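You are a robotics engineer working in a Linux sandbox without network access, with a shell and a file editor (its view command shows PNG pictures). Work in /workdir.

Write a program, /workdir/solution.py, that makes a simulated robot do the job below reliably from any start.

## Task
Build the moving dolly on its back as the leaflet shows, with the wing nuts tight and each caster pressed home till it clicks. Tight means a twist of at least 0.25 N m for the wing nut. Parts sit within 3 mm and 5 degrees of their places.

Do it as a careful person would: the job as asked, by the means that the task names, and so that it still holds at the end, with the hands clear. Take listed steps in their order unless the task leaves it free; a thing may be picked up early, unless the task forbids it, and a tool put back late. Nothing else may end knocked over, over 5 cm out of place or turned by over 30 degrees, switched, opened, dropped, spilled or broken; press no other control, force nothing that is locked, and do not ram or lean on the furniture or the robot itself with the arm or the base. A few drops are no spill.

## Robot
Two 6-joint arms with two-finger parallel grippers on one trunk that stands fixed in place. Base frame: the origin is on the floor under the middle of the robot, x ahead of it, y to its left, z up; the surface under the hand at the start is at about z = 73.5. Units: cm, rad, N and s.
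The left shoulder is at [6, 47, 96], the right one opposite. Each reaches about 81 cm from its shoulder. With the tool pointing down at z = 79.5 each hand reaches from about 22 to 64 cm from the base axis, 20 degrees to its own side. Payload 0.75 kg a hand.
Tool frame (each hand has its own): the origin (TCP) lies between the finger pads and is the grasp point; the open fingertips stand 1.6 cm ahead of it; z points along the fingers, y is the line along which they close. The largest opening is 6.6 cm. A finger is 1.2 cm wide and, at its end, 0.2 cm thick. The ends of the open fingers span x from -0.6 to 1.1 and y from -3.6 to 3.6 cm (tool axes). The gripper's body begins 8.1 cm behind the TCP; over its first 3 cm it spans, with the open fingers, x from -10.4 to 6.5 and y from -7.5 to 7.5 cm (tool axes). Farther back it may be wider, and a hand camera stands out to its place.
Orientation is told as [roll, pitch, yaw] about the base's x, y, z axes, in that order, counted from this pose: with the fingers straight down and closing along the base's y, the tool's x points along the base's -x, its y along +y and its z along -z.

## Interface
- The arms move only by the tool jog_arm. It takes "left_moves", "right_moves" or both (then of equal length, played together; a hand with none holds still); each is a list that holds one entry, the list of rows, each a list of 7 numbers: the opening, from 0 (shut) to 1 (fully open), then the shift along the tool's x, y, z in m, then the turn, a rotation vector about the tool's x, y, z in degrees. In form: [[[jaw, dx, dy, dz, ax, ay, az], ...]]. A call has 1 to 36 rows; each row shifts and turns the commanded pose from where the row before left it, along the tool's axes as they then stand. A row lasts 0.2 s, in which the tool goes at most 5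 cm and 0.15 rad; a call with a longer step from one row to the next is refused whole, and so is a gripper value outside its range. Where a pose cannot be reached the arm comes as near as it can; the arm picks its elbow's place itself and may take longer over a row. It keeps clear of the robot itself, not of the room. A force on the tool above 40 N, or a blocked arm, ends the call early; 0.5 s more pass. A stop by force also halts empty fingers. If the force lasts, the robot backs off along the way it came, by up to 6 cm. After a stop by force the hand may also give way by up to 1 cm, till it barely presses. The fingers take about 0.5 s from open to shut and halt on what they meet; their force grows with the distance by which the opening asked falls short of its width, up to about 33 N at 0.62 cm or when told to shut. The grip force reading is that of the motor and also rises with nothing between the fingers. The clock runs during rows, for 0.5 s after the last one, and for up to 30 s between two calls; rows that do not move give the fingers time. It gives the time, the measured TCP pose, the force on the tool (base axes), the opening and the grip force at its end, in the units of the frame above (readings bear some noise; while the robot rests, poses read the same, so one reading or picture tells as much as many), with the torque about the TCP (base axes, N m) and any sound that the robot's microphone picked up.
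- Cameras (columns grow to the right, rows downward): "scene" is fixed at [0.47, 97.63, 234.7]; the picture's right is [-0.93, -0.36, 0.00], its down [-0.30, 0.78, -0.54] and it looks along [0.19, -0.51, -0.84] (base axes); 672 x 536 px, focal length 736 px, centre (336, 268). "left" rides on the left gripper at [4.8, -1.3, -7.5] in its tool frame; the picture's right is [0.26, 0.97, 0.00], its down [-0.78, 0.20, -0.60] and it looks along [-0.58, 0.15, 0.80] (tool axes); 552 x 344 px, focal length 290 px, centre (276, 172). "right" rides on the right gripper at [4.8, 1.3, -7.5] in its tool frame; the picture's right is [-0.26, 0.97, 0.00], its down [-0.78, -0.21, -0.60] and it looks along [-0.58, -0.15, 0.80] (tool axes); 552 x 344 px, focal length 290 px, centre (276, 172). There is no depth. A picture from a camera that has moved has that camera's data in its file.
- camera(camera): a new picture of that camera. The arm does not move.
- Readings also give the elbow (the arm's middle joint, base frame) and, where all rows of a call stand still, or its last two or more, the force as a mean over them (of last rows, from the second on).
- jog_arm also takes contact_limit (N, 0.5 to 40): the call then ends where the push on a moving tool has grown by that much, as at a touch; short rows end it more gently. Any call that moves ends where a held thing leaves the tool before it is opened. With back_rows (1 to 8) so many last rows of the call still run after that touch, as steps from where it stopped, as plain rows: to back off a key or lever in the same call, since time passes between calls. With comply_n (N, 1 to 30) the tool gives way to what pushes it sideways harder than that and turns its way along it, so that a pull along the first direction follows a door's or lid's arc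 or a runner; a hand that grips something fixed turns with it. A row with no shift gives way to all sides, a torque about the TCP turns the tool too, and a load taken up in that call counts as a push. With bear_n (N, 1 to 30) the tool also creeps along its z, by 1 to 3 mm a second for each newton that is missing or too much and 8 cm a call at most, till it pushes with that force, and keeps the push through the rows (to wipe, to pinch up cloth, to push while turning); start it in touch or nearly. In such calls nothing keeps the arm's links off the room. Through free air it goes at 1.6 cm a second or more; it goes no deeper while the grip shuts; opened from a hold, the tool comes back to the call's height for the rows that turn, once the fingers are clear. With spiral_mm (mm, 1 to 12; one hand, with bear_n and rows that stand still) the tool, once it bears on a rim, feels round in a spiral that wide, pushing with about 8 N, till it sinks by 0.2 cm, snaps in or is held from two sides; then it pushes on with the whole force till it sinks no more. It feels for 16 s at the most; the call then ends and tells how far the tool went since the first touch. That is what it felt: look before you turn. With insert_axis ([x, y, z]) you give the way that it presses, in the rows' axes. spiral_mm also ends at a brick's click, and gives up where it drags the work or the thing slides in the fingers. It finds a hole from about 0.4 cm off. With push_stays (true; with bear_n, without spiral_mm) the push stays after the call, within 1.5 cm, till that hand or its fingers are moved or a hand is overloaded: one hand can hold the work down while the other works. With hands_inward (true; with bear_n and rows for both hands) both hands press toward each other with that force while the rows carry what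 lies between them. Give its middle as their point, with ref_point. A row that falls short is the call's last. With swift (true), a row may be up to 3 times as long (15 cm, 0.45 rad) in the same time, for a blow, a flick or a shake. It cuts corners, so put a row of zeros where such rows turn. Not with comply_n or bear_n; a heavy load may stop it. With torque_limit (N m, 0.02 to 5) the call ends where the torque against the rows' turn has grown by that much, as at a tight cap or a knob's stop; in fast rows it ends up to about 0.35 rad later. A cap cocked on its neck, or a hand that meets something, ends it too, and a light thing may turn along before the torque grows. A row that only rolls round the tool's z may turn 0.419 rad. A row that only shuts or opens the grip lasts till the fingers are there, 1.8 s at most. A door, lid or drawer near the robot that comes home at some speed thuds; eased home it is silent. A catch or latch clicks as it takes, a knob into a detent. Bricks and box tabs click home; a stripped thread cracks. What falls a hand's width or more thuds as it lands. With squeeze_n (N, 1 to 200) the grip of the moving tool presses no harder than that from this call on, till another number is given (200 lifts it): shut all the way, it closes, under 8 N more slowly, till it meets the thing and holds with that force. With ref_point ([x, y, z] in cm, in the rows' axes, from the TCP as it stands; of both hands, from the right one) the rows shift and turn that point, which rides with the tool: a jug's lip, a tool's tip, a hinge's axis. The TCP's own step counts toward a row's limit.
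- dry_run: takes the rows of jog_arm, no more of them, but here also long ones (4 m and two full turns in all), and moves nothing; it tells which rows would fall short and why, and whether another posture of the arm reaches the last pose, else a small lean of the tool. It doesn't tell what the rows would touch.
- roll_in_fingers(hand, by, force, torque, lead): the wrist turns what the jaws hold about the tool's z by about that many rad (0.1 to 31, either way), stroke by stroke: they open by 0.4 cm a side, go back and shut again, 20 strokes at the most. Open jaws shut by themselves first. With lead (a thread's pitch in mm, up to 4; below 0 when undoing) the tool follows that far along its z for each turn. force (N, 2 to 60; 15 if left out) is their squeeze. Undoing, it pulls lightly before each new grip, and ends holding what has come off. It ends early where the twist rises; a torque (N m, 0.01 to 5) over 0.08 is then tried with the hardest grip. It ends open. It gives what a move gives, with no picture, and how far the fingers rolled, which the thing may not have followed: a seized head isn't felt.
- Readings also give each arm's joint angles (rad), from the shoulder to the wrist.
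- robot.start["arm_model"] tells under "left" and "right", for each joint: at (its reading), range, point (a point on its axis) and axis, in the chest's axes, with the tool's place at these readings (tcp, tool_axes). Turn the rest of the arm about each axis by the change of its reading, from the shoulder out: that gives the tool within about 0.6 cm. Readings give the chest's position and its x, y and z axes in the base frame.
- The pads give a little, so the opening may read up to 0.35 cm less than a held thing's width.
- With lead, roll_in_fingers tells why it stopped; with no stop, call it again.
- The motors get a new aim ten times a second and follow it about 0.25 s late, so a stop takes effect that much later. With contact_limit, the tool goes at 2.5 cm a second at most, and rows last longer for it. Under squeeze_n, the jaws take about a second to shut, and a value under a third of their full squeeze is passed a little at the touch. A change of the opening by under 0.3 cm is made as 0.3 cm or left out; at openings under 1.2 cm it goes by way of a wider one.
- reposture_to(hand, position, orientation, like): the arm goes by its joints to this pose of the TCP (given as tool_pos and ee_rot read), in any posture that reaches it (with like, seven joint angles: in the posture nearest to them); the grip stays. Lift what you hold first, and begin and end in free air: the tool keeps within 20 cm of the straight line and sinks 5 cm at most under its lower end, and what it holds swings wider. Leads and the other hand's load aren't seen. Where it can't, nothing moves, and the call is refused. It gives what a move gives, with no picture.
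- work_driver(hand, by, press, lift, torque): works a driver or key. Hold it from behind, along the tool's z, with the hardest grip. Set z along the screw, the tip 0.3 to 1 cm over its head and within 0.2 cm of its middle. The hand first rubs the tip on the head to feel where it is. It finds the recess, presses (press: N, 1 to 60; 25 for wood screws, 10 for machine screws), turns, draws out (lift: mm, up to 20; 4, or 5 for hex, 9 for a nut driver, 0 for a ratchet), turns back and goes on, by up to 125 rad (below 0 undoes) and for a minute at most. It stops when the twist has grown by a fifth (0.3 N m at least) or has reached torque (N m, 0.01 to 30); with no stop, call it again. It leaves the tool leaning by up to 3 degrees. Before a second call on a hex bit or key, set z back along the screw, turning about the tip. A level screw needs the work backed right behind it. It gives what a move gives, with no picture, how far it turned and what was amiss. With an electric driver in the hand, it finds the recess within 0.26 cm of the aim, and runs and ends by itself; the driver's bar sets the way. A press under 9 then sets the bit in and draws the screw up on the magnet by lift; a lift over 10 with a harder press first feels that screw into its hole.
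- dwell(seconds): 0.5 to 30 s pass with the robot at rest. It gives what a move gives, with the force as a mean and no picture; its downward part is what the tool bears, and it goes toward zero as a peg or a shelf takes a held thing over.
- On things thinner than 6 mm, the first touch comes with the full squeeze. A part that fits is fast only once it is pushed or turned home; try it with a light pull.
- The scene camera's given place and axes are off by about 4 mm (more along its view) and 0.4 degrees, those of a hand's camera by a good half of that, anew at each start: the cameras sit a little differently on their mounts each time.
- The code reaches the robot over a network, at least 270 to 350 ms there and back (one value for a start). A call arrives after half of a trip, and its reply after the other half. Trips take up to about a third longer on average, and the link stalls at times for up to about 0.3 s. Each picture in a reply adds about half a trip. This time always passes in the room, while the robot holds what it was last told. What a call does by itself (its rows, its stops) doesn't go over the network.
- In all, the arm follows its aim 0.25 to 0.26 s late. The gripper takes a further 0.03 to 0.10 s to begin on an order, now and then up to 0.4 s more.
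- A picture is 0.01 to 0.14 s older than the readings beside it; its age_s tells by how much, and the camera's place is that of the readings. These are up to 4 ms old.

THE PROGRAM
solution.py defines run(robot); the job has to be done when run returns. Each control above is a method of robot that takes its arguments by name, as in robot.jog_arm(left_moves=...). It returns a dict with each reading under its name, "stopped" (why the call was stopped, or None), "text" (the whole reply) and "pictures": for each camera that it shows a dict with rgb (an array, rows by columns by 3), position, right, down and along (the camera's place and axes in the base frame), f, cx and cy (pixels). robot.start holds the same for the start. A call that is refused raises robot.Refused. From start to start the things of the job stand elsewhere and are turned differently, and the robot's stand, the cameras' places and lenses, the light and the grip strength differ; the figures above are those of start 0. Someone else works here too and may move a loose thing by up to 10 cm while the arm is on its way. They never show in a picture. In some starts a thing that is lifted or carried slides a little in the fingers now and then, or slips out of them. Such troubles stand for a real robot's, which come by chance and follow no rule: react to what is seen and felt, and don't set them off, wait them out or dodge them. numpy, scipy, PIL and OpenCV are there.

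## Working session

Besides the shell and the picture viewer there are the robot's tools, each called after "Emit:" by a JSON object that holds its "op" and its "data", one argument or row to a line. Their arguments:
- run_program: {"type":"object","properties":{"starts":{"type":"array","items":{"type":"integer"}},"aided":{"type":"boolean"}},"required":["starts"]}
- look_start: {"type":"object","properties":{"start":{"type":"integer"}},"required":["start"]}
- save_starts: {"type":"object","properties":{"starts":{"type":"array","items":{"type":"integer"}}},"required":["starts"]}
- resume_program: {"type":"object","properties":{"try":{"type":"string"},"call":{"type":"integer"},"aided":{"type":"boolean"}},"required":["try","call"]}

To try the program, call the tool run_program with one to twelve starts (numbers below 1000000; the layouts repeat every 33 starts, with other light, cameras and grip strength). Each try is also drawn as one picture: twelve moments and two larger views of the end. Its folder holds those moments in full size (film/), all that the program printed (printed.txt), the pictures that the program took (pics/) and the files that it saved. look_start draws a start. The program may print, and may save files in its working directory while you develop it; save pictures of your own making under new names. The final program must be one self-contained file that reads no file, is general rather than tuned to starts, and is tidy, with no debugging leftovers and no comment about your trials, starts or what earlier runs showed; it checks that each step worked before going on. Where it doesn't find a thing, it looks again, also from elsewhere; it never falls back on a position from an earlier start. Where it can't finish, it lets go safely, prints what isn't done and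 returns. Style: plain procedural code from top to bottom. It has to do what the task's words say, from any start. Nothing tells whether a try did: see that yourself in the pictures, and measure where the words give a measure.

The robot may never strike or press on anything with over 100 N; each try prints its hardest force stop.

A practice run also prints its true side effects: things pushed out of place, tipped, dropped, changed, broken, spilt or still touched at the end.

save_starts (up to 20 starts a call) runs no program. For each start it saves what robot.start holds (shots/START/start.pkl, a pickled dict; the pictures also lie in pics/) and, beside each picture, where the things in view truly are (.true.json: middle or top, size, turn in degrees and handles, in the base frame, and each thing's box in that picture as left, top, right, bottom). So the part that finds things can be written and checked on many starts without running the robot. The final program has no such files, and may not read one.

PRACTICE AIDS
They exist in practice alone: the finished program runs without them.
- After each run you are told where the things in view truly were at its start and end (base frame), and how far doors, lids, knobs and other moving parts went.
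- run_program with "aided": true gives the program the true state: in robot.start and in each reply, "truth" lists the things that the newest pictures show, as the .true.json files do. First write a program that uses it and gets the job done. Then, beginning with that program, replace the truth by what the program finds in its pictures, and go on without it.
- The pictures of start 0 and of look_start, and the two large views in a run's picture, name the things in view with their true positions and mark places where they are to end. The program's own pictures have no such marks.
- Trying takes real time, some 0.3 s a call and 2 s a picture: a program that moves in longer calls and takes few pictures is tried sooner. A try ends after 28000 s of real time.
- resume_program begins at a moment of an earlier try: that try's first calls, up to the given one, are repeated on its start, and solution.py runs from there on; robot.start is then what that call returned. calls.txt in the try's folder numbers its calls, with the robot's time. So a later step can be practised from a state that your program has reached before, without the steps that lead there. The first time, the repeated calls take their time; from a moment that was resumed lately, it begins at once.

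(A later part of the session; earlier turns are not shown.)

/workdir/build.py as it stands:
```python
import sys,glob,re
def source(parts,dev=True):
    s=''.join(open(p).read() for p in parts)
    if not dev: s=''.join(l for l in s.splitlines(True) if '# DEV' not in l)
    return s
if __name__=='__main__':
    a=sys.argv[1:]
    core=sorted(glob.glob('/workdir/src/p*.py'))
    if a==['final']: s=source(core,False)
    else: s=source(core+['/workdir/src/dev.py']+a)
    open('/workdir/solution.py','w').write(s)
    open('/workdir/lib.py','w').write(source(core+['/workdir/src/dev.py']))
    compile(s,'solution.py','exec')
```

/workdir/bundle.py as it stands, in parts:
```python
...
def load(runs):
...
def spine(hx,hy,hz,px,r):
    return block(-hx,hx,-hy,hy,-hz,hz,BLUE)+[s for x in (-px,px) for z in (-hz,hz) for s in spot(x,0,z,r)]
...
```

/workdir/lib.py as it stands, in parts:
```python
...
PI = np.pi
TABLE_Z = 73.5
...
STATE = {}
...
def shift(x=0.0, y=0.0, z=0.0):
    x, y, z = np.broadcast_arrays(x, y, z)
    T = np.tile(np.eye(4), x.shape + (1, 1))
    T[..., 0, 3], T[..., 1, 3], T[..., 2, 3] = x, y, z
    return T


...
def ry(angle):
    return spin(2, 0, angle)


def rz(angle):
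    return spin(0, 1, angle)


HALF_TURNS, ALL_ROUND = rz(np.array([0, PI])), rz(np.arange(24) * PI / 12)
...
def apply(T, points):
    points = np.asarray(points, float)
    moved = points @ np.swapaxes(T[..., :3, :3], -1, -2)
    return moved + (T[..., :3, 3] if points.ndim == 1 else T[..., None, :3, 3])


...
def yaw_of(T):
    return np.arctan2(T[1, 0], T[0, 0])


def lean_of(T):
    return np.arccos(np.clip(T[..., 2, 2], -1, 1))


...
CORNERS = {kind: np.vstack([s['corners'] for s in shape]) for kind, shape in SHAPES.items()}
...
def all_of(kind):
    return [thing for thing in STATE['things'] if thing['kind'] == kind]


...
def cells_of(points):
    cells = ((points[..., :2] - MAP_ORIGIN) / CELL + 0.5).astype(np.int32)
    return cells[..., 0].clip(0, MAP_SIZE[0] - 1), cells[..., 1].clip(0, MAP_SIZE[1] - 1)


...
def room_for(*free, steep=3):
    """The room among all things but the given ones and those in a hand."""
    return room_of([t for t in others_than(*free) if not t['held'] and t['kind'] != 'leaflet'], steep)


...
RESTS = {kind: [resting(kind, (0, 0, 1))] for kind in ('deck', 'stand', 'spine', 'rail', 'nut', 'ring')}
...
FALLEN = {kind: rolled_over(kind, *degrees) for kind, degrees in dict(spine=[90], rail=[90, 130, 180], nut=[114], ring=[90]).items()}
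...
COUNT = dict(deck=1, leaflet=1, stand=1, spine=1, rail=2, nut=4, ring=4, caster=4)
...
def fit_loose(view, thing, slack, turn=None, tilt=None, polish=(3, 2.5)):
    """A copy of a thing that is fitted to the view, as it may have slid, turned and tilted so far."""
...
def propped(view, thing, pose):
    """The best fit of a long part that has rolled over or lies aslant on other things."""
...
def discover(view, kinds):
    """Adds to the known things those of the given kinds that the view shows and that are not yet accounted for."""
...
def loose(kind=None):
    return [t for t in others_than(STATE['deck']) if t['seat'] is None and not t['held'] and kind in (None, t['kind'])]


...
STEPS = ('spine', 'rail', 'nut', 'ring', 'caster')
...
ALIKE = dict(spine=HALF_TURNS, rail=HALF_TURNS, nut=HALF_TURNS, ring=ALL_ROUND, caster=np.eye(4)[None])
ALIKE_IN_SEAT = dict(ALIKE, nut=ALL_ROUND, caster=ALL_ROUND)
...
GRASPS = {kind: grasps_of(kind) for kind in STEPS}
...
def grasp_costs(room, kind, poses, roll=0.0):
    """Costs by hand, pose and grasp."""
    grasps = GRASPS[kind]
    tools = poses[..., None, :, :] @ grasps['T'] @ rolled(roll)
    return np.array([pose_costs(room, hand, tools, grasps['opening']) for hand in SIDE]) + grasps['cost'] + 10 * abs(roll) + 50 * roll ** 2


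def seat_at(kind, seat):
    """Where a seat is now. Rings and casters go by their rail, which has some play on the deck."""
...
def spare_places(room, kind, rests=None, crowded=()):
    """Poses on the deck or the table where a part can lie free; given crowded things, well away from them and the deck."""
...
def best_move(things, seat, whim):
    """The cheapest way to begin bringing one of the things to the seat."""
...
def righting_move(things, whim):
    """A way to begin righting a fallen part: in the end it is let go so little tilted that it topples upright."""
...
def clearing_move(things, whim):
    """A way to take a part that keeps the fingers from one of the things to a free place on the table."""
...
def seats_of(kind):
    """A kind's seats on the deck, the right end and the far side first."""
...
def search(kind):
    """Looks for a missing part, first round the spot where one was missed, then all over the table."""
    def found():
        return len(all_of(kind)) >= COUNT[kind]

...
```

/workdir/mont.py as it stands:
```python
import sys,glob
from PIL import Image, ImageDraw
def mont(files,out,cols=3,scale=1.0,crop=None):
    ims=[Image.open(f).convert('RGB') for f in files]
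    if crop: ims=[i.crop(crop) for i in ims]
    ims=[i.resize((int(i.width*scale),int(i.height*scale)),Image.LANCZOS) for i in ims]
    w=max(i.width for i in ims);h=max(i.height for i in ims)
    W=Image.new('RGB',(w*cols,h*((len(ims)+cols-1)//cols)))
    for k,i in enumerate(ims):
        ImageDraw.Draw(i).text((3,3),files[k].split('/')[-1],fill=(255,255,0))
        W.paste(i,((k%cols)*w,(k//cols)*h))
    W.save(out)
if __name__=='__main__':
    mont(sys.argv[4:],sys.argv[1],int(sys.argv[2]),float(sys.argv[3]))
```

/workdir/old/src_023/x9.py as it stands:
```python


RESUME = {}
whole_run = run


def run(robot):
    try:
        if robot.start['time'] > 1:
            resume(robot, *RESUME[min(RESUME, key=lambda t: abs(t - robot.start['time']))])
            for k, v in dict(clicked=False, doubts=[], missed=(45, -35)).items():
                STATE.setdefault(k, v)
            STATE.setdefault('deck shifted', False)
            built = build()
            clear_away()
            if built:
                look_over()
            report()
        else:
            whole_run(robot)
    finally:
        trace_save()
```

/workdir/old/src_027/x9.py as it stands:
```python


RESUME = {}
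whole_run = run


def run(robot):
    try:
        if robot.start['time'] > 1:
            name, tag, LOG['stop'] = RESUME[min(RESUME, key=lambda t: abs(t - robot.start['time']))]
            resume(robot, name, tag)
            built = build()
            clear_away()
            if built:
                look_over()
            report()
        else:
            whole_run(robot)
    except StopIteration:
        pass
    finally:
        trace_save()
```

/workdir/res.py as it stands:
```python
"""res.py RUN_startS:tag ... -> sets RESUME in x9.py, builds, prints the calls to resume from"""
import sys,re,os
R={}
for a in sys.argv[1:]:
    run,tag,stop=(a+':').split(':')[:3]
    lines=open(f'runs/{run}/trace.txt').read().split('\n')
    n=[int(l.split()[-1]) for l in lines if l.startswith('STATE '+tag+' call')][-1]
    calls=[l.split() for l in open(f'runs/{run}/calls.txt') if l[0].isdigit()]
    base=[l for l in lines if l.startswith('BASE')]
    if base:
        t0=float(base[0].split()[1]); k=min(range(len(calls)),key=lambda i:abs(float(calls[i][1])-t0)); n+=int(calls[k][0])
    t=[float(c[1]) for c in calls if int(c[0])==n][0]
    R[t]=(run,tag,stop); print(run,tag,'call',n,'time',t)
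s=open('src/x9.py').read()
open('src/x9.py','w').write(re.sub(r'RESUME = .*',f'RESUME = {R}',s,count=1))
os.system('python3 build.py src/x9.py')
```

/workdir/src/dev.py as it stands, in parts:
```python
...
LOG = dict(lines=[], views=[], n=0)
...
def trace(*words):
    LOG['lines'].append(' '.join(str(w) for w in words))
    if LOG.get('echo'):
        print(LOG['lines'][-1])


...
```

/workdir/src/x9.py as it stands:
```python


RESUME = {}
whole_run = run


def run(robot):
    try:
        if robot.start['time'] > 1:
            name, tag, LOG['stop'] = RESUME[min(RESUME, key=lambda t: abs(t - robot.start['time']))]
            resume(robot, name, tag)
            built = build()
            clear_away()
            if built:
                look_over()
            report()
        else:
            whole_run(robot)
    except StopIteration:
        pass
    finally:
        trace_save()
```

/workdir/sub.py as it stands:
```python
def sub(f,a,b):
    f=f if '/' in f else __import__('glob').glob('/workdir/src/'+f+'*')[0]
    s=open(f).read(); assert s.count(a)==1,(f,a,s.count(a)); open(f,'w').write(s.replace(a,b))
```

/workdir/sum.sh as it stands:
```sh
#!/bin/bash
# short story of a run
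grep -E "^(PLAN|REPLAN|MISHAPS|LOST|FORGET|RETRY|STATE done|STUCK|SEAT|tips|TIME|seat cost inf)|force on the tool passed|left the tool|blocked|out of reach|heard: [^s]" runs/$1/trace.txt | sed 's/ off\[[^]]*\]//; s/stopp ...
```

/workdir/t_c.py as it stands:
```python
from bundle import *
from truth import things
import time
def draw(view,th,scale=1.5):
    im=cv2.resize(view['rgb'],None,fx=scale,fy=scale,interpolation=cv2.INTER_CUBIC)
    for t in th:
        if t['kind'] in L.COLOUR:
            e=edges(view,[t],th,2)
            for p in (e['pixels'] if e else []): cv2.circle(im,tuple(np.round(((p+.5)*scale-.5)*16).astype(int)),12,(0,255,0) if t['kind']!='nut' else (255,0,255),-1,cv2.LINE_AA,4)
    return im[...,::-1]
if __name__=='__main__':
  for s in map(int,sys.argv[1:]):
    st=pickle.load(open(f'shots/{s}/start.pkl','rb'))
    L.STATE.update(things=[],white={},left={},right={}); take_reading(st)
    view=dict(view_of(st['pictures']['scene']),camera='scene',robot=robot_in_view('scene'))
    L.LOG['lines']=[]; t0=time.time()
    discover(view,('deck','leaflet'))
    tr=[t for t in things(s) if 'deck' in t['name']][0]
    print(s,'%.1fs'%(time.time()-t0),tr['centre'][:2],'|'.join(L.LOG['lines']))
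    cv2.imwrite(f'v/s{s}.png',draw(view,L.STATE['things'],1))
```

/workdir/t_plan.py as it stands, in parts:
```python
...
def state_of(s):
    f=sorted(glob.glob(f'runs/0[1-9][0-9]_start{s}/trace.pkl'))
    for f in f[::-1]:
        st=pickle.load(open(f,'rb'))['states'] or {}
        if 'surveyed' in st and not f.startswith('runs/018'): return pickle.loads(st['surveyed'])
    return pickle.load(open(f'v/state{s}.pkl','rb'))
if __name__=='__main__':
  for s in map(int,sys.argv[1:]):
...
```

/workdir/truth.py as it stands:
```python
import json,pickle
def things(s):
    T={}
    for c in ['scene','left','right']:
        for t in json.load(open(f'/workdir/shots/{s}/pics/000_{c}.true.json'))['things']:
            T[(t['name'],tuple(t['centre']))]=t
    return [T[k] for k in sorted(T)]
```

```bash
cd /workdir && cat > t_redis.py <<'EOF'
"""t_redis.py RUN kind first last : replays discover on saved take_in views"""
from bundle import *
from t_c import draw
import time
name,kind,a,b=sys.argv[1],sys.argv[2],int(sys.argv[3]),int(sys.argv[4])
D=pickle.load(open(f'runs/{name}/trace.pkl','rb'))
L.STATE.update(pickle.loads(list(D['states'].values())[0]))
L.LOG['echo']=True
for v in D['views']:
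    if v['tag']=='take_in' and a<=v['n']<=b:
        rgb=cv2.imdecode(v['png'],1); view=dict(v['view'],rgb=rgb,image=cv2.GaussianBlur(rgb.astype(np.float32),(0,0),0.6))
        L.STATE['things']=[dict(t) for t in v['things']]; L.STATE['deck']=L.all_of('deck')[0]
        if len(sys.argv)>5:
            xy=np.array(eval(sys.argv[5])); L.STATE['things']=[t for t in L.STATE['things'] if not(t['kind']==kind and np.hypot(*(t['T'][:2,3]-xy))<5)]
        print('view',v['n'],len(L.all_of(kind))); t0=time.time(); n=len(L.STATE['things'])
        discover(view,(kind,))
        if len(L.STATE['things'])>n:
            cv2.imwrite(f'v/r{v["n"]}.png',draw(view,L.STATE['things'],1.3)); pickle.dump(dict(L.STATE),open('v/found.pkl','wb'))
        print('   %.0fs'%(time.time()-t0))
EOF
python3 t_redis.py 027_start33 rail 56 80 '(39,29)'
```

```text
view 56 1
propped
found rail [39.47 28.95 77.8 ] score 0.89 match 0.98 seen 106 doubt 0.06 lean 180
   7s
view 57 1
propped
found rail [39.52 28.94 77.86] score 0.98 match 0.96 seen 97 doubt 0.07 lean 179
   2s
view 58 1
   0s
view 59 1
   0s
view 60 1
   0s
view 61 1
rejected rail [42.52 28.72 73.51] score 0.71 match 0.29 seen 195 doubt 0.17 lean 0
   1s
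view 62 1
   0s
view 63 1
propped
found rail [39.24 29.11 77.72] score 0.96 match 0.81 seen 242 doubt 0.11 lean 179
   2s
view 64 1
   0s
view 65 1
   0s
view 66 1
   0s
view 67 1
propped
found rail [39.45 28.96 77.83] score 1.45 match 0.94 seen 208 doubt 0.03 lean 179
   9s
view 68 1
propped
found rail [39.42 28.89 77.86] score 1.02 match 0.87 seen 116 doubt 0.03 lean 179
   7s
view 70 1
propped
found rail [39.38 28.92 77.85] score 1.21 match 0.94 seen 166 doubt 0.04 lean 179
   9s
view 71 1
propped
found rail [39.46 29.01 77.76] score 1.36 match 0.92 seen 213 doubt 0.04 lean 179
   8s
view 72 1
propped
found rail [39.6  28.92 77.69] score 1.15 match 0.98 seen 208 doubt 0.06 lean 179
   7s
view 73 1
   0s
view 79 1
   0s
```

```bash
cd /workdir && cat > t_right.py <<'EOF'
from t_plan import *
def story(kind,seat,thing):
    for leg in range(6):
        t0=time.time(); things=[thing]
        m=best_move(things,seat,0); how='best'
        if not m: m=righting_move(things,0); how='right'
        if not m: m=clearing_move(things,0); how='clear'
        if not m: print('  STUCK'); return
        t=m['thing']; p=m['place']
        print('  ',how,t['kind'],m['hand'],'cost %.1f w %.1f own %.0f handlean %.0f'%(m['cost'],m['width'],np.degrees(lean_of(t['T'])),np.degrees(PI-lean_of(t['T']@m['grasp']))),None if p is None else (p[:3,3],np.degrees(lean_of(p)).round()),'%.0fs'%(time.time()-t0),flush=True)
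        if p is None: return
        if how=='right' and lean_of(p)<0.9: p=shift(p[0,3],p[1,3],room_for(t)['tops'][cells_of(p[:3,3])])@rz(np.arctan2(-p[0,1],p[1,1]) if kind in('rail','ring') else yaw_of(p))@RESTS[kind][0]
        t['T']=p
if __name__=='__main__':
    STATE.update(pickle.load(open('v/found.pkl','rb')))
    th=[t for t in loose('rail') if lean_of(t['T'])>2][0]
    story('rail',seats_of('rail')[1],th)
    for s,kind,xy in ((0,'nut',(35,-3)),(3,'nut',(30,-20)),(12,'ring',(30,-20)),(12,'spine',(26,0)),(15,'rail',(30,30))):
        for k,rest in enumerate(FALLEN[kind]):
          for yaw in (0,1.3,2.6,4.0):
            STATE.update(state_of(s))
            for kk in STEPS[:STEPS.index(kind)]:
                for t,seat in zip(loose(kk),seats_of(kk)): t.update(seat=seat,T=STATE['deck']['T']@seat)
            th=loose(kind)[0]; room=room_for(th)
            P,c=spare_places(room,kind,rest[None]); d=np.hypot(*(P[:,:2,3]-xy).T)+3*abs(np.angle(np.exp(1j*(np.array([yaw_of(p@inv(rest)) for p in P])-yaw))))
            th['T']=P[d.argmin()]; print(s,kind,k,th['T'][:3,3],yaw)
            story(kind,seats_of(kind)[0],th)
EOF
timeout 560 python3 t_right.py
```

```text
   right rail left cost 19.4 w 4.6 own 179 handlean 1 (array([33.97, 33.33, 77.06]), np.float64(130.0)) 4s
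   right rail left cost 7.0 w 1.1 own 130 handlean 40 (array([30.31, 34.53, 75.03]), np.float64(42.0)) 4s
   best rail left cost 1.7 w 4.6 own 0 handlean 0 None 0s
0 nut 0 [34.53 -3.46 76.49] 0
   right nut right cost 10.8 w 4.2 own 114 handlean 28 (array([46.57, -7.11, 75.95]), np.float64(32.0)) 5s
   best nut right cost 1.3 w 1.7 own 0 handlean 0 None 0s
0 nut 0 [35.75 -3.86 76.49] 1.3
   right nut right cost 14.9 w 4.2 own 114 handlean 28 (array([51.53, -8.45, 76.12]), np.float64(42.0)) 5s
   best nut right cost 4.0 w 1.7 own 0 handlean 0 None 0s
0 nut 0 [34.58 -2.84 76.49] 2.6
   right nut left cost 10.5 w 4.2 own 114 handlean 28 (array([35.9 , -0.32, 76.12]), np.float64(42.0)) 4s
   best nut right cost 0.7 w 1.7 own 0 handlean 0 None 0s
0 nut 0 [35.51 -2.78 76.49] 4.0
   right nut right cost 11.8 w 4.2 own 114 handlean 28 (array([51.53, -8.45, 76.12]), np.float64(42.0)) 5s
   best nut right cost 4.0 w 1.7 own 0 handlean 0 None 0s
3 nut 0 [ 29.97 -25.19  74.69] 0
   right nut right cost 19.9 w 4.2 own 114 handlean 8 (array([41.28, -4.96, 76.49]), np.float64(114.0)) 4s
   right nut right cost 9.7 w 4.2 own 114 handlean 44 (array([39.03, -4.49, 75.76]), np.float64(22.0)) 4s
   best nut right cost 1.1 w 1.7 own 0 handlean 0 None 0s
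3 nut 0 [ 34.06 -20.    74.69] 1.3
   right nut right cost 26.9 w 4.2 own 114 handlean 8 (array([41.28, -4.96, 76.49]), np.float64(114.0)) 4s
   right nut right cost 9.6 w 4.2 own 114 handlean 44 (array([42.43, -4.49, 75.76]), np.float64(22.0)) 4s
   best nut right cost 1.2 w 1.7 own 0 handlean 0 None 0s
3 nut 0 [ 34.53 -20.81  74.69] 2.6
   right nut right cost 12.2 w 4.2 own 114 handlean 28 (array([42.02, -0.99, 76.12]), np.float64(42.0)) 4s
   best nut right cost 2.0 w 1.7 own 0 handlean 0 None 0s
3 nut 0 [ 24.81 -20.47  74.69] 4.0
   right nut right cost 18.9 w 4.2 own 114 handlean 12 (array([41.28, -4.96, 76.49]), np.float64(114.0)) 4s
   right nut right cost 9.6 w 4.2 own 114 handlean 44 (array([42.43, -4.49, 75.76]), np.float64(22.0)) 4s
   best nut right cost 1.2 w 1.7 own 0 handlean 0 None 0s
12 ring 0 [ 29.5 -20.   76.3] 0
   best ring right cost 8.4 w 5.6 own 90 handlean 48 None 2s
12 ring 0 [ 29.5 -20.   76.3] 1.3
   right ring right cost 6.9 w 5.6 own 90 handlean 25 (array([ 29.5 , -26.  ,  75.44]), np.float64(32.0)) 8s
   best ring right cost 2.8 w 5.6 own 0 handlean 20 None 0s
12 ring 0 [ 29.5 -20.   76.3] 2.6
   right ring right cost 6.8 w 5.6 own 90 handlean 25 (array([40.94, -3.33, 76.9 ]), np.float64(22.0)) 9s
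   best ring right cost 3.0 w 5.6 own 0 handlean 20 None 0s
12 ring 0 [ 29.5 -20.   76.3] 4.0
   right ring right cost 8.3 w 5.6 own 90 handlean 16 (array([ 24.  , -20.  ,  75.73]), np.float64(42.0)) 8s
   best ring right cost 2.7 w 5.6 own 0 handlean 20 None 0s
12 spine 0 [29.5 -2.  75. ] 0
   right spine left cost 6.4 w 1.6 own 90 handlean 0 (array([41.98,  8.3 , 76.9 ]), np.float64(42.0)) 6s
   best spine left cost 1.9 w 3.0 own 0 handlean 10 None 0s
12 spine 0 [29.5 -2.  75. ] 1.3
   right spine right cost 6.4 w 1.6 own 90 handlean 0 (array([41.23, -6.82, 76.9 ]), np.float64(42.0)) 5s
   best spine left cost 6.3 w 3.0 own 0 handlean 10 None 0s
12 spine 0 [29.5 -2.  75. ] 2.6
   right spine left cost 6.4 w 1.6 own 90 handlean 0 (array([39.4 , 15.11, 76.9 ]), np.float64(42.0)) 5s
   best spine left cost 1.6 w 3.0 own 0 handlean 10 None 0s
12 spine 0 [29.5 -2.  75. ] 4.0
   right spine left cost 6.4 w 1.6 own 90 handlean 0 (array([41.98,  8.3 , 76.9 ]), np.float64(42.0)) 5s
   best spine left cost 1.9 w 3.0 own 0 handlean 10 None 0s
15 rail 0 [27.4  27.87 75.79] 0
   right rail left cost 6.3 w 1.1 own 90 handlean 10 (array([30.31, 28.53, 75.03]), np.float64(42.0)) 4s
   best rail left cost 6.4 w 4.6 own 0 handlean 10 (array([35.  , -2.  , 75.31]), np.float64(0.0)) 1s
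   best rail right cost 0.6 w 4.6 own 0 handlean 0 None 0s
15 rail 0 [34.06 32.12 75.79] 1.3
   right rail left cost 6.3 w 1.1 own 90 handlean 10 (array([30.31, 28.53, 75.03]), np.float64(42.0)) 5s
   best rail left cost 6.4 w 4.6 own 0 handlean 10 (array([35.  , -2.  , 75.31]), np.float64(0.0)) 1s
   best rail right cost 0.6 w 4.6 own 0 handlean 0 None 0s
15 rail 0 [31.6  28.13 75.79] 2.6
   right rail left cost 6.4 w 1.1 own 90 handlean 10 (array([35.43, 28.87, 75.03]), np.float64(42.0)) 5s
   best rail left cost 6.3 w 4.6 own 0 handlean 10 (array([35.  , -2.  , 75.31]), np.float64(0.0)) 1s
   best rail right cost 0.6 w 4.6 own 0 handlean 0 None 0s
15 rail 0 [31.25 29.16 75.79] 4.0
   right rail left cost 6.3 w 1.1 own 90 handlean 10 (array([35.43, 28.87, 75.03]), np.float64(42.0)) 4s
   best rail left cost 6.3 w 4.6 own 0 handlean 10 (array([35.  , -2.  , 75.31]), np.float64(0.0)) 1s
   best rail right cost 0.6 w 4.6 own 0 handlean 0 None 0s
15 rail 1 [28.27 27.93 77.06] 0
   right rail left cost 7.1 w 1.1 own 130 handlean 40 (array([34.57, 27.13, 75.03]), np.float64(42.0)) 5s
   best rail left cost 6.3 w 4.6 own 0 handlean 10 (array([35.  , -2.  , 75.31]), np.float64(0.0)) 1s
   best rail right cost 0.6 w 4.6 own 0 handlean 0 None 0s
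15 rail 1 [28.47 27.32 77.06] 1.3
   right rail left cost 7.0 w 1.1 own 130 handlean 40 (array([34.57, 27.13, 75.03]), np.float64(42.0)) 4s
   best rail left cost 6.3 w 4.6 own 0 handlean 10 (array([35.  , -2.  , 75.31]), np.float64(0.0)) 1s
   best rail right cost 0.6 w 4.6 own 0 handlean 0 None 0s
15 rail 1 [30.73 28.07 77.06] 2.6
   right rail left cost 21.2 w 4.6 own 130 handlean 50 (array([39.95, 26.9 , 77.06]), np.float64(130.0)) 4s
   right rail left cost 7.1 w 1.1 own 130 handlean 40 (array([34.57, 27.13, 75.03]), np.float64(42.0)) 4s
   best rail left cost 6.3 w 4.6 own 0 handlean 10 (array([35.  , -2.  , 75.31]), np.float64(0.0)) 1s
   best rail right cost 0.6 w 4.6 own 0 handlean 0 None 0s
15 rail 1 [30.53 28.68 77.06] 4.0
   right rail left cost 10.5 w 2.8 own 130 handlean 44 (array([40.56, 27.03, 75.03]), np.float64(42.0)) 5s
   best rail left cost 6.3 w 4.6 own 0 handlean 10 (array([35.  , -2.  , 75.31]), np.float64(0.0)) 1s
   best rail right cost 0.6 w 4.6 own 0 handlean 0 None 0s
15 rail 2 [29.5  28.   77.71] 0
   right rail left cost 19.4 w 4.6 own 180 handlean 0 (array([39.95, 26.9 , 77.06]), np.float64(130.0)) 5s
   right rail left cost 7.1 w 1.1 own 130 handlean 40 (array([34.57, 27.13, 75.03]), np.float64(42.0)) 5s
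   best rail left cost 6.3 w 4.6 own 0 handlean 10 (array([35.  , -2.  , 75.31]), np.float64(0.0)) 1s
   best rail right cost 0.6 w 4.6 own 0 handlean 0 None 0s
15 rail 2 [29.5  28.   77.71] 1.3
   right rail left cost 19.4 w 4.6 own 180 handlean 0 (array([39.95, 26.9 , 77.06]), np.float64(130.0)) 4s
   right rail left cost 7.1 w 1.1 own 130 handlean 40 (array([30.31, 28.53, 75.03]), np.float64(42.0)) 4s
   best rail left cost 6.4 w 4.6 own 0 handlean 10 (array([35.  , -2.  , 75.31]), np.float64(0.0)) 1s
   best rail right cost 0.6 w 4.6 own 0 handlean 0 None 0s
15 rail 2 [29.5  28.   77.71] 2.6
   right rail left cost 19.4 w 4.6 own 180 handlean 0 (array([39.95, 26.9 , 77.06]), np.float64(130.0)) 4s
   right rail left cost 7.1 w 1.1 own 130 handlean 40 (array([34.57, 27.13, 75.03]), np.float64(42.0)) 5s
   best rail left cost 6.3 w 4.6 own 0 handlean 10 (array([35.  , -2.  , 75.31]), np.float64(0.0)) 1s
   best rail right cost 0.6 w 4.6 own 0 handlean 0 None 0s
15 rail 2 [29.5  28.   77.71] 4.0
   right rail left cost 19.4 w 4.6 own 180 handlean 0 (array([39.95, 26.9 , 77.06]), np.float64(130.0)) 4s
   right rail left cost 7.1 w 1.1 own 130 handlean 40 (array([34.57, 27.13, 75.03]), np.float64(42.0)) 5s
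   best rail left cost 6.3 w 4.6 own 0 handlean 10 (array([35.  , -2.  , 75.31]), np.float64(0.0)) 1s
   best rail right cost 0.6 w 4.6 own 0 handlean 0 None 0s
```

```bash
cd /workdir && python3 res.py 027_start33:done2:done3
```

```text
027_start33 done2 call 202 time 581.3
```

Emit:
{"op": "resume_program", "data": {
  "try": "027_start33",
  "call": 202,
  "aided": true
}}

```text
start 33: the program ran to its end; ended at 813 s after 114 calls; force stops 0; side effects: none; picture: runs/028_start33/film.png
truly, at the start (base frame, cm): dolly deck middle [41.8, -0.2, 76.1], turned -87.0 degrees; dolly spine middle [22.9, 0.3, 74.3], turned -89.0 degrees; dolly rail middle [39.1, 25.0, 75.7], turned -90.0 degrees; dolly rail middle [45.4, 42.1, 75.7], turned -168.0 degrees; bumper ring middle [35.6, -51.7, 74.2], turned 115.0 degrees; bumper ring middle [48.4, -54.8, 74.2], turned 92.0 degrees; bumper ring middle [62.6, -37.2, 74.2], turned -143.0 degrees; wing nut middle [30.9, -29.2, 74.7], turned 99.0 degrees; stem caster middle [40.3, -34.2, 75.1], turned 1.0 degrees; stem caster middle [38.8, -42.0, 78.6], turned 90.0 degrees; wing nut middle [44.0, -24.7, 74.7], turned 53.0 degrees; stem caster middle [32.7, -56.0, 75.4], turned 57.0 degrees; wing nut middle [50.5, -24.4, 74.7], turned -166.0 degrees; stem caster middle [44.4, -29.8, 75.2], turned 138.0 degrees; caster stand middle [42.5, -43.0, 75.2], turned -90.0 degrees; leaflet middle [73.3, -3.4, 86.8], turned -98.0 degrees
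truly, at the end (base frame, cm): dolly deck middle [41.8, -0.2, 76.1], turned -87.0 degrees; dolly spine middle [41.9, -0.3, 76.1], turned 93.0 degrees; dolly rail middle [40.9, 16.4, 77.5], turned 93.0 degrees; dolly rail middle [42.8, -16.8, 77.5], turned 93.0 degrees; bumper ring middle [24.1, -34.7, 74.2], turned -90.0 degrees; bumper ring middle [35.6, -51.7, 74.2], turned 115.0 degrees; bumper ring middle [48.4, -54.8, 74.2], turned 92.0 degrees; bumper ring middle [62.6, -37.2, 74.2], turned -143.0 degrees; wing nut middle [30.9, -29.2, 74.7], turned 99.0 degrees; stem caster middle [40.3, -34.2, 75.1], turned 1.0 degrees; stem caster middle [38.8, -42.0, 78.6], turned 90.0 degrees; wing nut middle [44.0, -24.7, 74.7], turned 53.0 degrees; stem caster middle [32.7, -56.0, 75.4], turned 57.0 degrees; wing nut middle [50.5, -24.4, 74.7], turned -166.0 degrees; stem caster middle [44.4, -29.8, 75.2], turned 138.0 degrees; caster stand middle [42.5, -43.0, 75.2], turned -90.0 degrees
```

```bash
cd /workdir; ./sum.sh 028_start33; grep -E "^(view|found|rejected|slid|moved|inspect)" runs/028_start33/trace.txt | cut -c1-120 | head -70
```

```text
PLAN rail [39.63 28.94 74.87] left cost 0.8 width 4.6 lean 1 own 1
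MISHAPS 1
PLAN rail [39.37 28.92 77.91] left cost 19.4 width 4.6 lean 1 own 179 (array([39.94, 32.9 , 77.06]), np.float64(130.0))
 l612 [36.83 29.51 82.52] w0.00/25 F[1 1 0] Mz0.01 [0.9 0.9] the held thing left the tool
LOST rail
MISHAPS 2
PLAN rail [39.3 28.97 77.77] left cost 19.8 width 4.6 lean 0 own 180 (array([39.94, 32.9 , 77.06]), np.float64(130.0))
MISHAPS 2
PLAN rail [40.17 33.07 76.91] left cost 7.5 width 1.1 lean 41 own 130 (array([40.55, 39.03, 75.03]), np.float64(42.0))
MISHAPS 2
PLAN rail [40.74 38.9 73.35] left cost 1.9 width 4.6 lean 0 own 0
 l725 [42.17 33.97 85.43] w0.00/26 F[2 -1 1] Mz-0.01 [0.8 1.2] the held thing left the tool
LOST rail
MISHAPS 3
PLAN rail [42. 35.17 75.95] left cost 19.6 width 4.6 lean 1 own 179 (array([39.94, 32.9 , 77.06]), np.float64(130.0))
MISHAPS 3
PLAN rail [40.83 34.75 73.36] left cost 3.4 width 4.6 lean 0 own 0
done3 call 114
TIME cpu 44 jog 178 camera 28
view 1 take_in 
view 2 refit rail 0.55/141
moved [ 0.13 -0.29 -0.22 -0.01  0.    0.  ]
view 3 take_in 
found rail [39.37 28.92 77.91] score 1.22 match 0.97 seen 155 doubt 0.04 lean 179
view 4 take_in 
view 5 refit rail 0.93/148
moved [ 0. -0. -0. -0. -0. -0.]
view 6 refit rail 0.90/146
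moved [-0.01  0.02  0.02 -0.    0.   -0.  ]
view 7 take_in 
found rail [39.3  28.97 77.77] score 1.34 match 0.93 seen 185 doubt 0.06 lean 180
view 8 take_in 
view 9 refit rail 0.81/105
moved [-0.  0. -0. -0.  0.  0.]
view 10 refit rail 0.80/105
moved [ 0.03  0.   -0.01  0.   -0.   -0.  ]
view 11 grip rail 0.83/99
slid 1 [-0.02, 0.0, 0.07, 0.0, -0.01, -0.0]
view 12 grip rail 0.86/99
slid 1 [0.01, 0.01, -0.0, 0.0, -0.0, 0.0]
view 13 refit rail 0.84/105
moved [ 0.05  0.07  0.29  0.   -0.01  0.  ]
view 14 take_in 
rejected caster [39.7  38.48 75.49] score 0.58 match 0.10 seen 97 doubt 0.11 lean 95
rejected caster [66.85 19.33 75.53] score 0.72 match 0.34 seen 125 doubt 0.46 lean 93
rejected caster [48.11 29.22 75.46] score 0.56 match 0.58 seen 37 doubt 0.30 lean 93
rejected nut [47.86 31.95 73.55] score 1.28 match 0.39 seen 51 doubt 0.18 lean 0
rejected nut [44.72 34.27 73.53] score 0.88 match 0.46 seen 54 doubt 0.11 lean 0
rejected nut [76.96 13.88 73.51] score 1.12 match 0.33 seen 54 doubt 0.42 lean 0
rejected nut [72.07 19.88 73.47] score 0.88 match 0.29 seen 62 doubt 0.37 lean 0
rejected nut [78.06 18.04 73.52] score 0.82 match 0.15 seen 54 doubt 0.45 lean 0
view 15 refit rail 0.82/118
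moved [ 0.02 -0.    0.    0.   -0.    0.  ]
view 16 refit rail 0.79/90
moved [-0.04 -0.   -0.01 -0.    0.   -0.01]
view 17 grip rail 0.89/74
slid 1 [0.22, 0.0, 0.17, -0.01, -0.03, 0.0]
view 18 grip rail 0.75/76
slid 3 [-0.21, -0.0, 0.58, 0.0, -0.02, 0.0]
view 19 refit rail 0.27/88
moved [-0.18  0.02 -0.62  0.    0.05  0.02]
view 20 take_in 
found rail [40.74 38.9  73.35] score 1.05 match 0.95 seen 217 doubt 0.04 lean 0
rejected caster [28.87 62.48 75.55] score 0.85 match 0.13 seen 118 doubt 0.40 lean 93
rejected caster [34.72 62.43 75.58] score 0.86 match 0.18 seen 150 doubt 0.34 lean 92
rejected caster [40.47 62.13 75.62] score 0.89 match 0.27 seen 145 doubt 0.36 lean 93
rejected caster [44.82 63.17 75.52] score 0.86 match 0.31 seen 152 doubt 0.33 lean 94
rejected nut [45.4  63.43 73.53] score 1.15 match 0.46 seen 58 doubt 0.26 lean 0
rejected nut [52.22 63.19 73.52] score 1.04 match 0.36 seen 57 doubt 0.30 lean 0
rejected nut [48.84 62.9  73.53] score 0.84 match 0.16 seen 59 doubt 0.29 lean 0
view 21 take_in 
rejected caster [18.64 24.75 75.7 ] score 0.80 match 0.39 seen 63 doubt 0.38 lean 93
rejected nut [17.04 21.52 73.56] score 0.93 match 0.40 seen 48 doubt 0.26 lean 0
view 22 refit rail 0.96/144
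moved [ 0. -0.  0.  0. -0.  0.]
view 23 refit rail 0.96/142
moved [ 0.01 -0.03 -0.02 -0.    0.   -0.  ]
view 24 grip rail 0.93/128
slid 1 [0.05, 0.0, 0.09, 0.01, -0.0, 0.0]
view 25 take_in 
rejected rail [52.75 39.46 77.35] score 0.75 match 0.51 seen 100 doubt 0.10 lean 118
rejected nut [31.51 27.83 73.47] score 1.00 match 0.59 seen 59 doubt 0.14 lean 0
view 26 take_in 
found rail [42.   35.17 75.95] score 1.01 match 0.77 seen 210 doubt 0.05 lean 179
rejected caster [69.55 25.   75.5 ] score 0.49 match 0.40 seen 50 doubt 0.62 lean 93
view 27 take_in 
rejected caster [18.6  14.94 75.64] score 1.07 match 0.39 seen 57 doubt 0.42 lean 91
view 28 refit rail 0.66/106
moved [-0.   -0.   -0.01  0.   -0.   -0.  ]
```

```bash
cd /workdir && grep -B5 "left the tool" runs/028_start33/trace.txt | cut -c1-170; for r in runs/0[12]*_start*/; do n=$(grep -c "left the tool" $r/trace.txt 2>/dev/null); c=$(grep -c "^PLAN" $r/trace.txt 2>/dev/null); [ "$c" != "0" ] && [ -n "$c" ] && echo "$r carries $c slips $n $(grep '^LOST' $r/trace.txt | tr '\n' ' ')"; done
```

```text
   l607 [36.72 29.42 79.25] off[0.03 -0.02 0.08] w5.97/0 F[1 -0 3] Mz0.02 [1.0 1.1] 
nudged [-0.   -0.05  0.08]
   l608 [36.67 29.49 77.93] off[-0.04 0.02 0.05] w5.97/0 F[0 -1 3] Mz0.01 [1.0 1.0] 
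nudged [-0.05  0.02  0.06]
   l610 [36.68 29.50 77.88] off[0.00 0.00 0.00] w4.56/33 F[2 -2 6] Mz-0.02 [1.2 1.3] 
   l612 [36.83 29.51 82.52] off[0.07 -0.04 -0.04] w0.00/25 F[1 1 0] Mz0.01 [0.9 0.9] stopped in row 4 (left hand): the held thing left the tool
--
   l721 [40.71 38.84 81.60] off[0.15 -0.03 -0.01] w4.56/32 F[0 1 -7] Mz0.03 [-0.7 -1.0] 
view 24 grip rail 0.93/128
slid 1 [0.05, 0.0, 0.09, 0.01, -0.0, 0.0]
seat cost 0.2
travel left 85.4 0.75 31
   l725 [42.17 33.97 85.43] off[1.52 17.44 0.04] w0.00/26 F[2 -1 1] Mz-0.01 [0.8 1.2] stopped in row 9 (left hand): the held thing left the tool
runs/010_start12/ carries 4 slips 0 
runs/010_start22/ carries 4 slips 1 
runs/011_start0/ carries 5 slips 0 
runs/011_start12/ carries 6 slips 0 
runs/016_start12/ carries 9 slips 0 
runs/016_start3/ carries 10 slips 0 LOST ring 
runs/017_start3/ carries 11 slips 0 
runs/020_start12/ carries 11 slips 0 
runs/020_start3/ carries 11 slips 0 
runs/021_start3/ carries 29 slips 0 
runs/022_start12/ carries 26 slips 1 LOST ring 
runs/023_start0/ carries 14 slips 0 
runs/023_start15/ carries 21 slips 0 
runs/023_start17/ carries 30 slips 0 
runs/023_start19/ carries 9 slips 0 
runs/024_start0/ carries 2 slips 0 
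runs/025_start19/ carries 1 slips 0 
runs/026_start17/ carries 3 slips 0 
runs/027_start33/ carries 7 slips 1 LOST rail 
runs/027_start40/ carries 20 slips 8 LOST rail LOST nut LOST nut LOST nut LOST nut LOST nut LOST nut LOST nut LOST nut 
runs/027_start52/ carries 10 slips 0 
runs/027_start65/ carries 16 slips 1 LOST nut LOST nut LOST nut 
runs/028_start33/ carries 7 slips 2 LOST rail LOST rail 
```

```bash
cd /workdir/runs/028_start33 && python3 ../../mont.py /workdir/v/m.png 3 0.62 f017.jpg f018.jpg f019.jpg f024.jpg f026.jpg f028.jpg
```

```text
(no output)
```

View /workdir/v/m.png

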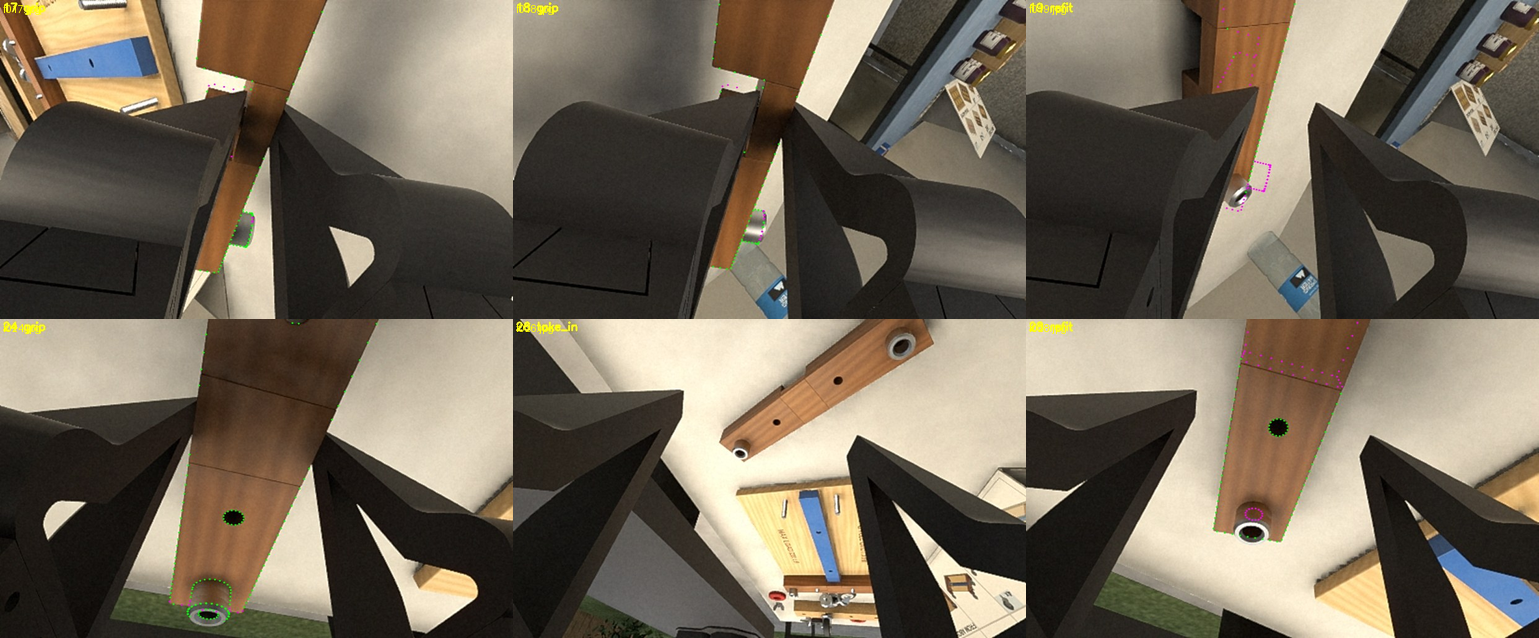

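```bash
cd /workdir && python3 - <<'EOF'
import re,glob,numpy as np
for r in sorted(glob.glob('runs/0[12]*_start*/trace.txt')):
    L=open(r).read().split('\n'); out=[]; first=False
    for i,l in enumerate(L):
        if l.startswith('PLAN'): first=True; plan=l
        if l.startswith('slid'):
            try: v=np.array(eval(l[l.index('['):]))
            except: continue
            m=re.search(r'grip (\w+) ([\d.]+)/',L[i-1])
            if m and float(m.group(2))>0.72 and (np.linalg.norm(v[:3])>(0.45 if first else 0.3) or np.linalg.norm(v[3:])>0.15): out.append('%s%s%s'%(m.group(1),'*' if first else '',v.tolist()))
            first=False
    if out: print(r.split('/')[1],len(out),' '.join(out[:7]))
EOF
```

```text
021_start3 3 ring[0.417, 0.035, -0.632, 0.015, 0.115, -0.001] ring[-0.091, -0.008, 0.344, 0.022, -0.104, -0.006] ring[-0.321, -0.031, 0.216, -0.001, -0.028, 0.0]
022_start12 2 rail[0.152, -0.107, 0.301, 0.009, 0.024, -0.008] ring[0.253, -0.023, -0.297, -0.008, 0.129, 0.001]
023_start0 2 nut[-0.08, 0.01, -0.11, -0.04, -0.35, 0.02] nut[-0.04, 0.02, -0.07, -0.04, -0.27, 0.01]
023_start15 4 nut[-0.19, -0.03, 0.31, -0.03, -0.02, 0.0] nut*[0.29, -0.15, 0.06, 0.15, 0.0, -0.42] ring[0.19, -0.01, -0.35, -0.03, 0.02, 0.01] ring[0.11, 0.0, -0.28, 0.01, 0.03, -0.0]
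023_start17 5 spine[-0.45, -0.02, 0.44, 0.02, -0.02, -0.0] spine[0.5, -0.09, -0.47, -0.02, 0.01, -0.0] caster*[-0.03, 0.06, 0.09, -0.22, -0.0, 0.04] caster*[-0.01, 0.06, 0.07, -0.16, 0.03, 0.12] caster[-0.0, 0.03, -0.08, -0.01, -0.36, -0.11]
026_start17 1 spine[0.18, -0.02, -0.31, -0.0, -0.02, 0.0]
027_start33 1 rail[0.03, 0.0, 0.35, -0.0, 0.0, -0.0]
027_start40 3 rail[0.01, -0.0, 0.34, 0.0, 0.0, -0.0] nut*[-0.11, -0.01, 0.45, 0.08, -0.01, 0.03] nut*[-0.1, 0.01, 0.62, 0.07, -0.06, 0.05]
027_start65 1 rail*[-0.73, 0.02, -0.13, 0.01, 0.06, -0.01]
028_start33 1 rail[-0.21, -0.0, 0.58, 0.0, -0.02, 0.0]
```

```bash
cd /workdir && cat > e3.py <<'EOF'
from sub import sub
sub('p6b','''    poses = [pose @ shift(*slide * along) @ rest for rest in rests for slide in (0, 3, -3)]
''','''    poses = [pose @ shift(*slide * along) @ rest for rest in [RESTS[kind][0], *rests] for slide in (0, 2, -2, 4, -4)]
''')
sub('p6b','''        trials = sorted((fit_loose(view, t, slack, 0.05, slack / 15) for t in trials[-keep:]), key=merit)
    return trials[-1]
''','''        trials = [fit_loose(view, t, slack, 0.05, slack / 15) for t in trials[-keep:]]
        trials = sorted((t for t in trials if apply(t['T'], CORNERS[kind])[:, 2].min() > TABLE_Z - 0.8), key=merit)
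    return max([thing] + trials, key=merit)
''')
sub('p6b',"best = max(best, propped(view, best, pose), key=merit)","best = propped(view, best, pose)")
EOF
python3 e3.py && python3 build.py src/x9.py && sed -i "s/^L.STATE.update(pickle.loads(list(D\['states'\].values())\[0\]))/L.STATE.update(pickle.loads(list(D['states'].values())[0]))/" t_redis.py && python3 t_redis.py 028_start33 rail 20 27 '(41,36)'; python3 t_redis.py 028_start33 rail 3 7 '(39,29)'; grep -A14 "view 28" runs/028_start33/trace.txt | cut -c1-150
```

```text
view 20 1
found rail [40.74 38.9  73.35] score 1.05 match 0.96 seen 217 doubt 0.04 lean 0
   0s
view 21 1
   0s
view 25 1
found rail [41.97 35.14 73.33] score 0.78 match 0.91 seen 265 doubt 0.02 lean 0
   1s
view 26 1
found rail [41.94 35.23 73.35] score 1.02 match 0.92 seen 305 doubt 0.05 lean 0
   1s
view 27 1
   0s
view 3 1
propped
found rail [39.37 28.92 77.91] score 1.22 match 0.97 seen 155 doubt 0.04 lean 179
   2s
view 4 1
propped
found rail [39.33 28.86 77.85] score 1.24 match 0.93 seen 148 doubt 0.02 lean 180
   2s
view 7 1
propped
found rail [39.3  28.97 77.77] score 1.34 match 0.93 seen 185 doubt 0.06 lean 180
   2s
view 28 refit rail 0.66/106
moved [-0.   -0.   -0.01  0.   -0.   -0.  ]
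   l748 [39.14 33.49 78.89] off[0.02 0.00 0.01] w6.00/0 F[1 -0 2] Mz0.04 [0.9 0.9] 
view 29 refit rail 0.64/106
moved [ 0.04  0.01  0.02 -0.   -0.    0.  ]
   l750 [39.07 33.43 77.77] off[0.03 -0.01 0.22] w6.00/0 F[0 -0 3] Mz0.02 [1.0 0.7] 
nudged [-0.07 -0.02  0.18]
   l752 [39.09 33.44 76.30] off[-0.01 -0.02 0.00] w6.00/0 F[1 -1 2] Mz0.05 [0.8 0.8] 
nudged [-0.05 -0.02  0.01]
   l753 [39.11 33.46 76.27] off[0.00 -0.00 0.00] w4.56/33 F[-1 -0 7] Mz-0.01 [1.3 1.2] 
   l755 [39.23 33.52 80.75] off[0.00 0.09 -0.07] w4.56/33 F[-0 -0 -9] Mz-0.04 [-1.0 -1.2] 
view 30 grip rail 0.67/99
slid 3 [0.03, -0.0, 0.06, 0.0, -0.0, 0.0]
travel left 82.0 0.05 15
   l760 [36.80 34.32 79.89] off[-0.08 0.06 -0.08] w4.56/33 F[-2 3 1] Mz0.17 [0.9 -1.0] 
```

```bash
cd /workdir && cat > e4.py <<'EOF'
from sub import sub
sub('p6b',"len(all_of(kind)) < COUNT[kind] and score > 0.75:","len(all_of(kind)) < COUNT[kind] and score > 0.6:")
sub('p7',"""        ways = [(shift(0, y, 1.7 if y else 2.45) @ rz(PI / 2) @ ry(t), 4.58, 0.15 * y * y) for y in (0, 3, -3) for t in tilts]
""","""        ways = [(shift(0, y, z) @ rz(PI / 2) @ ry(t), 4.58, cost)
                for y, z, cost in ((0, 1.7, 0), (0, 2.45, 1.5), (3, 1.7, 2), (-3, 1.7, 2)) for t in tilts]
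""")
sub('p7',"""ALIKE_IN_SEAT = dict(ALIKE, nut=ALL_ROUND, caster=ALL_ROUND)
""","""ALIKE_IN_SEAT = dict(ALIKE, nut=ALL_ROUND, caster=ALL_ROUND)
# How far over its seat a part is let go: the fingers that hold a rail have to stay over the spine.
LET_GO = dict(spine=0, rail=0.65, nut=0, ring=0, caster=0)
""")
sub('p7',"""    costs = 2.5 * grasp_costs(room, kind, seat_at(kind, seat) @ ALIKE_IN_SEAT[kind]).min(axis=1) - 1.5 * GRASPS[kind]['cost']
""","""    poses = shift(z=LET_GO[kind]) @ seat_at(kind, seat) @ ALIKE_IN_SEAT[kind]
    costs = 2.5 * grasp_costs(room, kind, poses).min(axis=1) - 1.5 * GRASPS[kind]['cost']
""")
sub('p8',"""    tools = seat_at(kind, seat) @ ALIKE_IN_SEAT[kind] @ inv(thing['grip'])
""","""    tools = shift(z=LET_GO[kind]) @ seat_at(kind, seat) @ ALIKE_IN_SEAT[kind] @ inv(thing['grip'])
""")
sub('p8',"LOW_ENOUGH = dict(spine=0.3, rail=0.4, ring=0.3, caster=0.85)","LOW_ENOUGH = dict(spine=0.3, rail=0.9, ring=0.3, caster=0.85)")
sub('p8',"-min(height, 0.35 if height > entry - 0.5 else 0.9)]), 0.3","-min(height - LET_GO[thing['kind']], 0.35 if height > entry - 0.5 else 0.9)]), 0.3")
EOF
python3 e4.py && python3 res.py && sed -i 's/m=best_move(things,seat); t=m\[.thing.\]/m=best_move(things,seat,0); t=m["thing"] if m else things[0]/; s/if not np.isfinite(m\[.cost.\]):/if not m:/' t_plan.py && timeout 570 python3 t_plan.py 0 19 7 24 10 20
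```

```text
0 l8/ | l7r l1 | r1 r1 r9l (caster r3 [ 57. -32.])rl | r1 r1 r7l r7 | r0 r10/ r23l/ r22r/ | 24s
19 l1 | l8r l1 | FAILseat r1 r7l r10l | r4 r0 r7l r7l | r3 r8/ r27l/ r27l/ | 23s
7 FAIL[19.  6.] | l7r l2 | r1 r1 r6l r9l | r0 r1 r7l r9 | r0 r4 r21l/ r19/ | 19s
24 FAIL[19.  0.] | l7r l2 | r1 r1 r7l FAIL[18. 28.] | r0 r1 r7l r6 | r8/ r11/ r22l/ r29/l/ | 24s
10 l7/ | l7r l2 | r1 r1 r7l r7l | r1 r1 r7l r12l | r1 r1 r20l/ r25r | 23s
20 l13/ | l7r l2 | r1 r1 r8l r8l | r1 r1 r7l r7 | r1 r10/ r20l/ r20r/ | 24s
```

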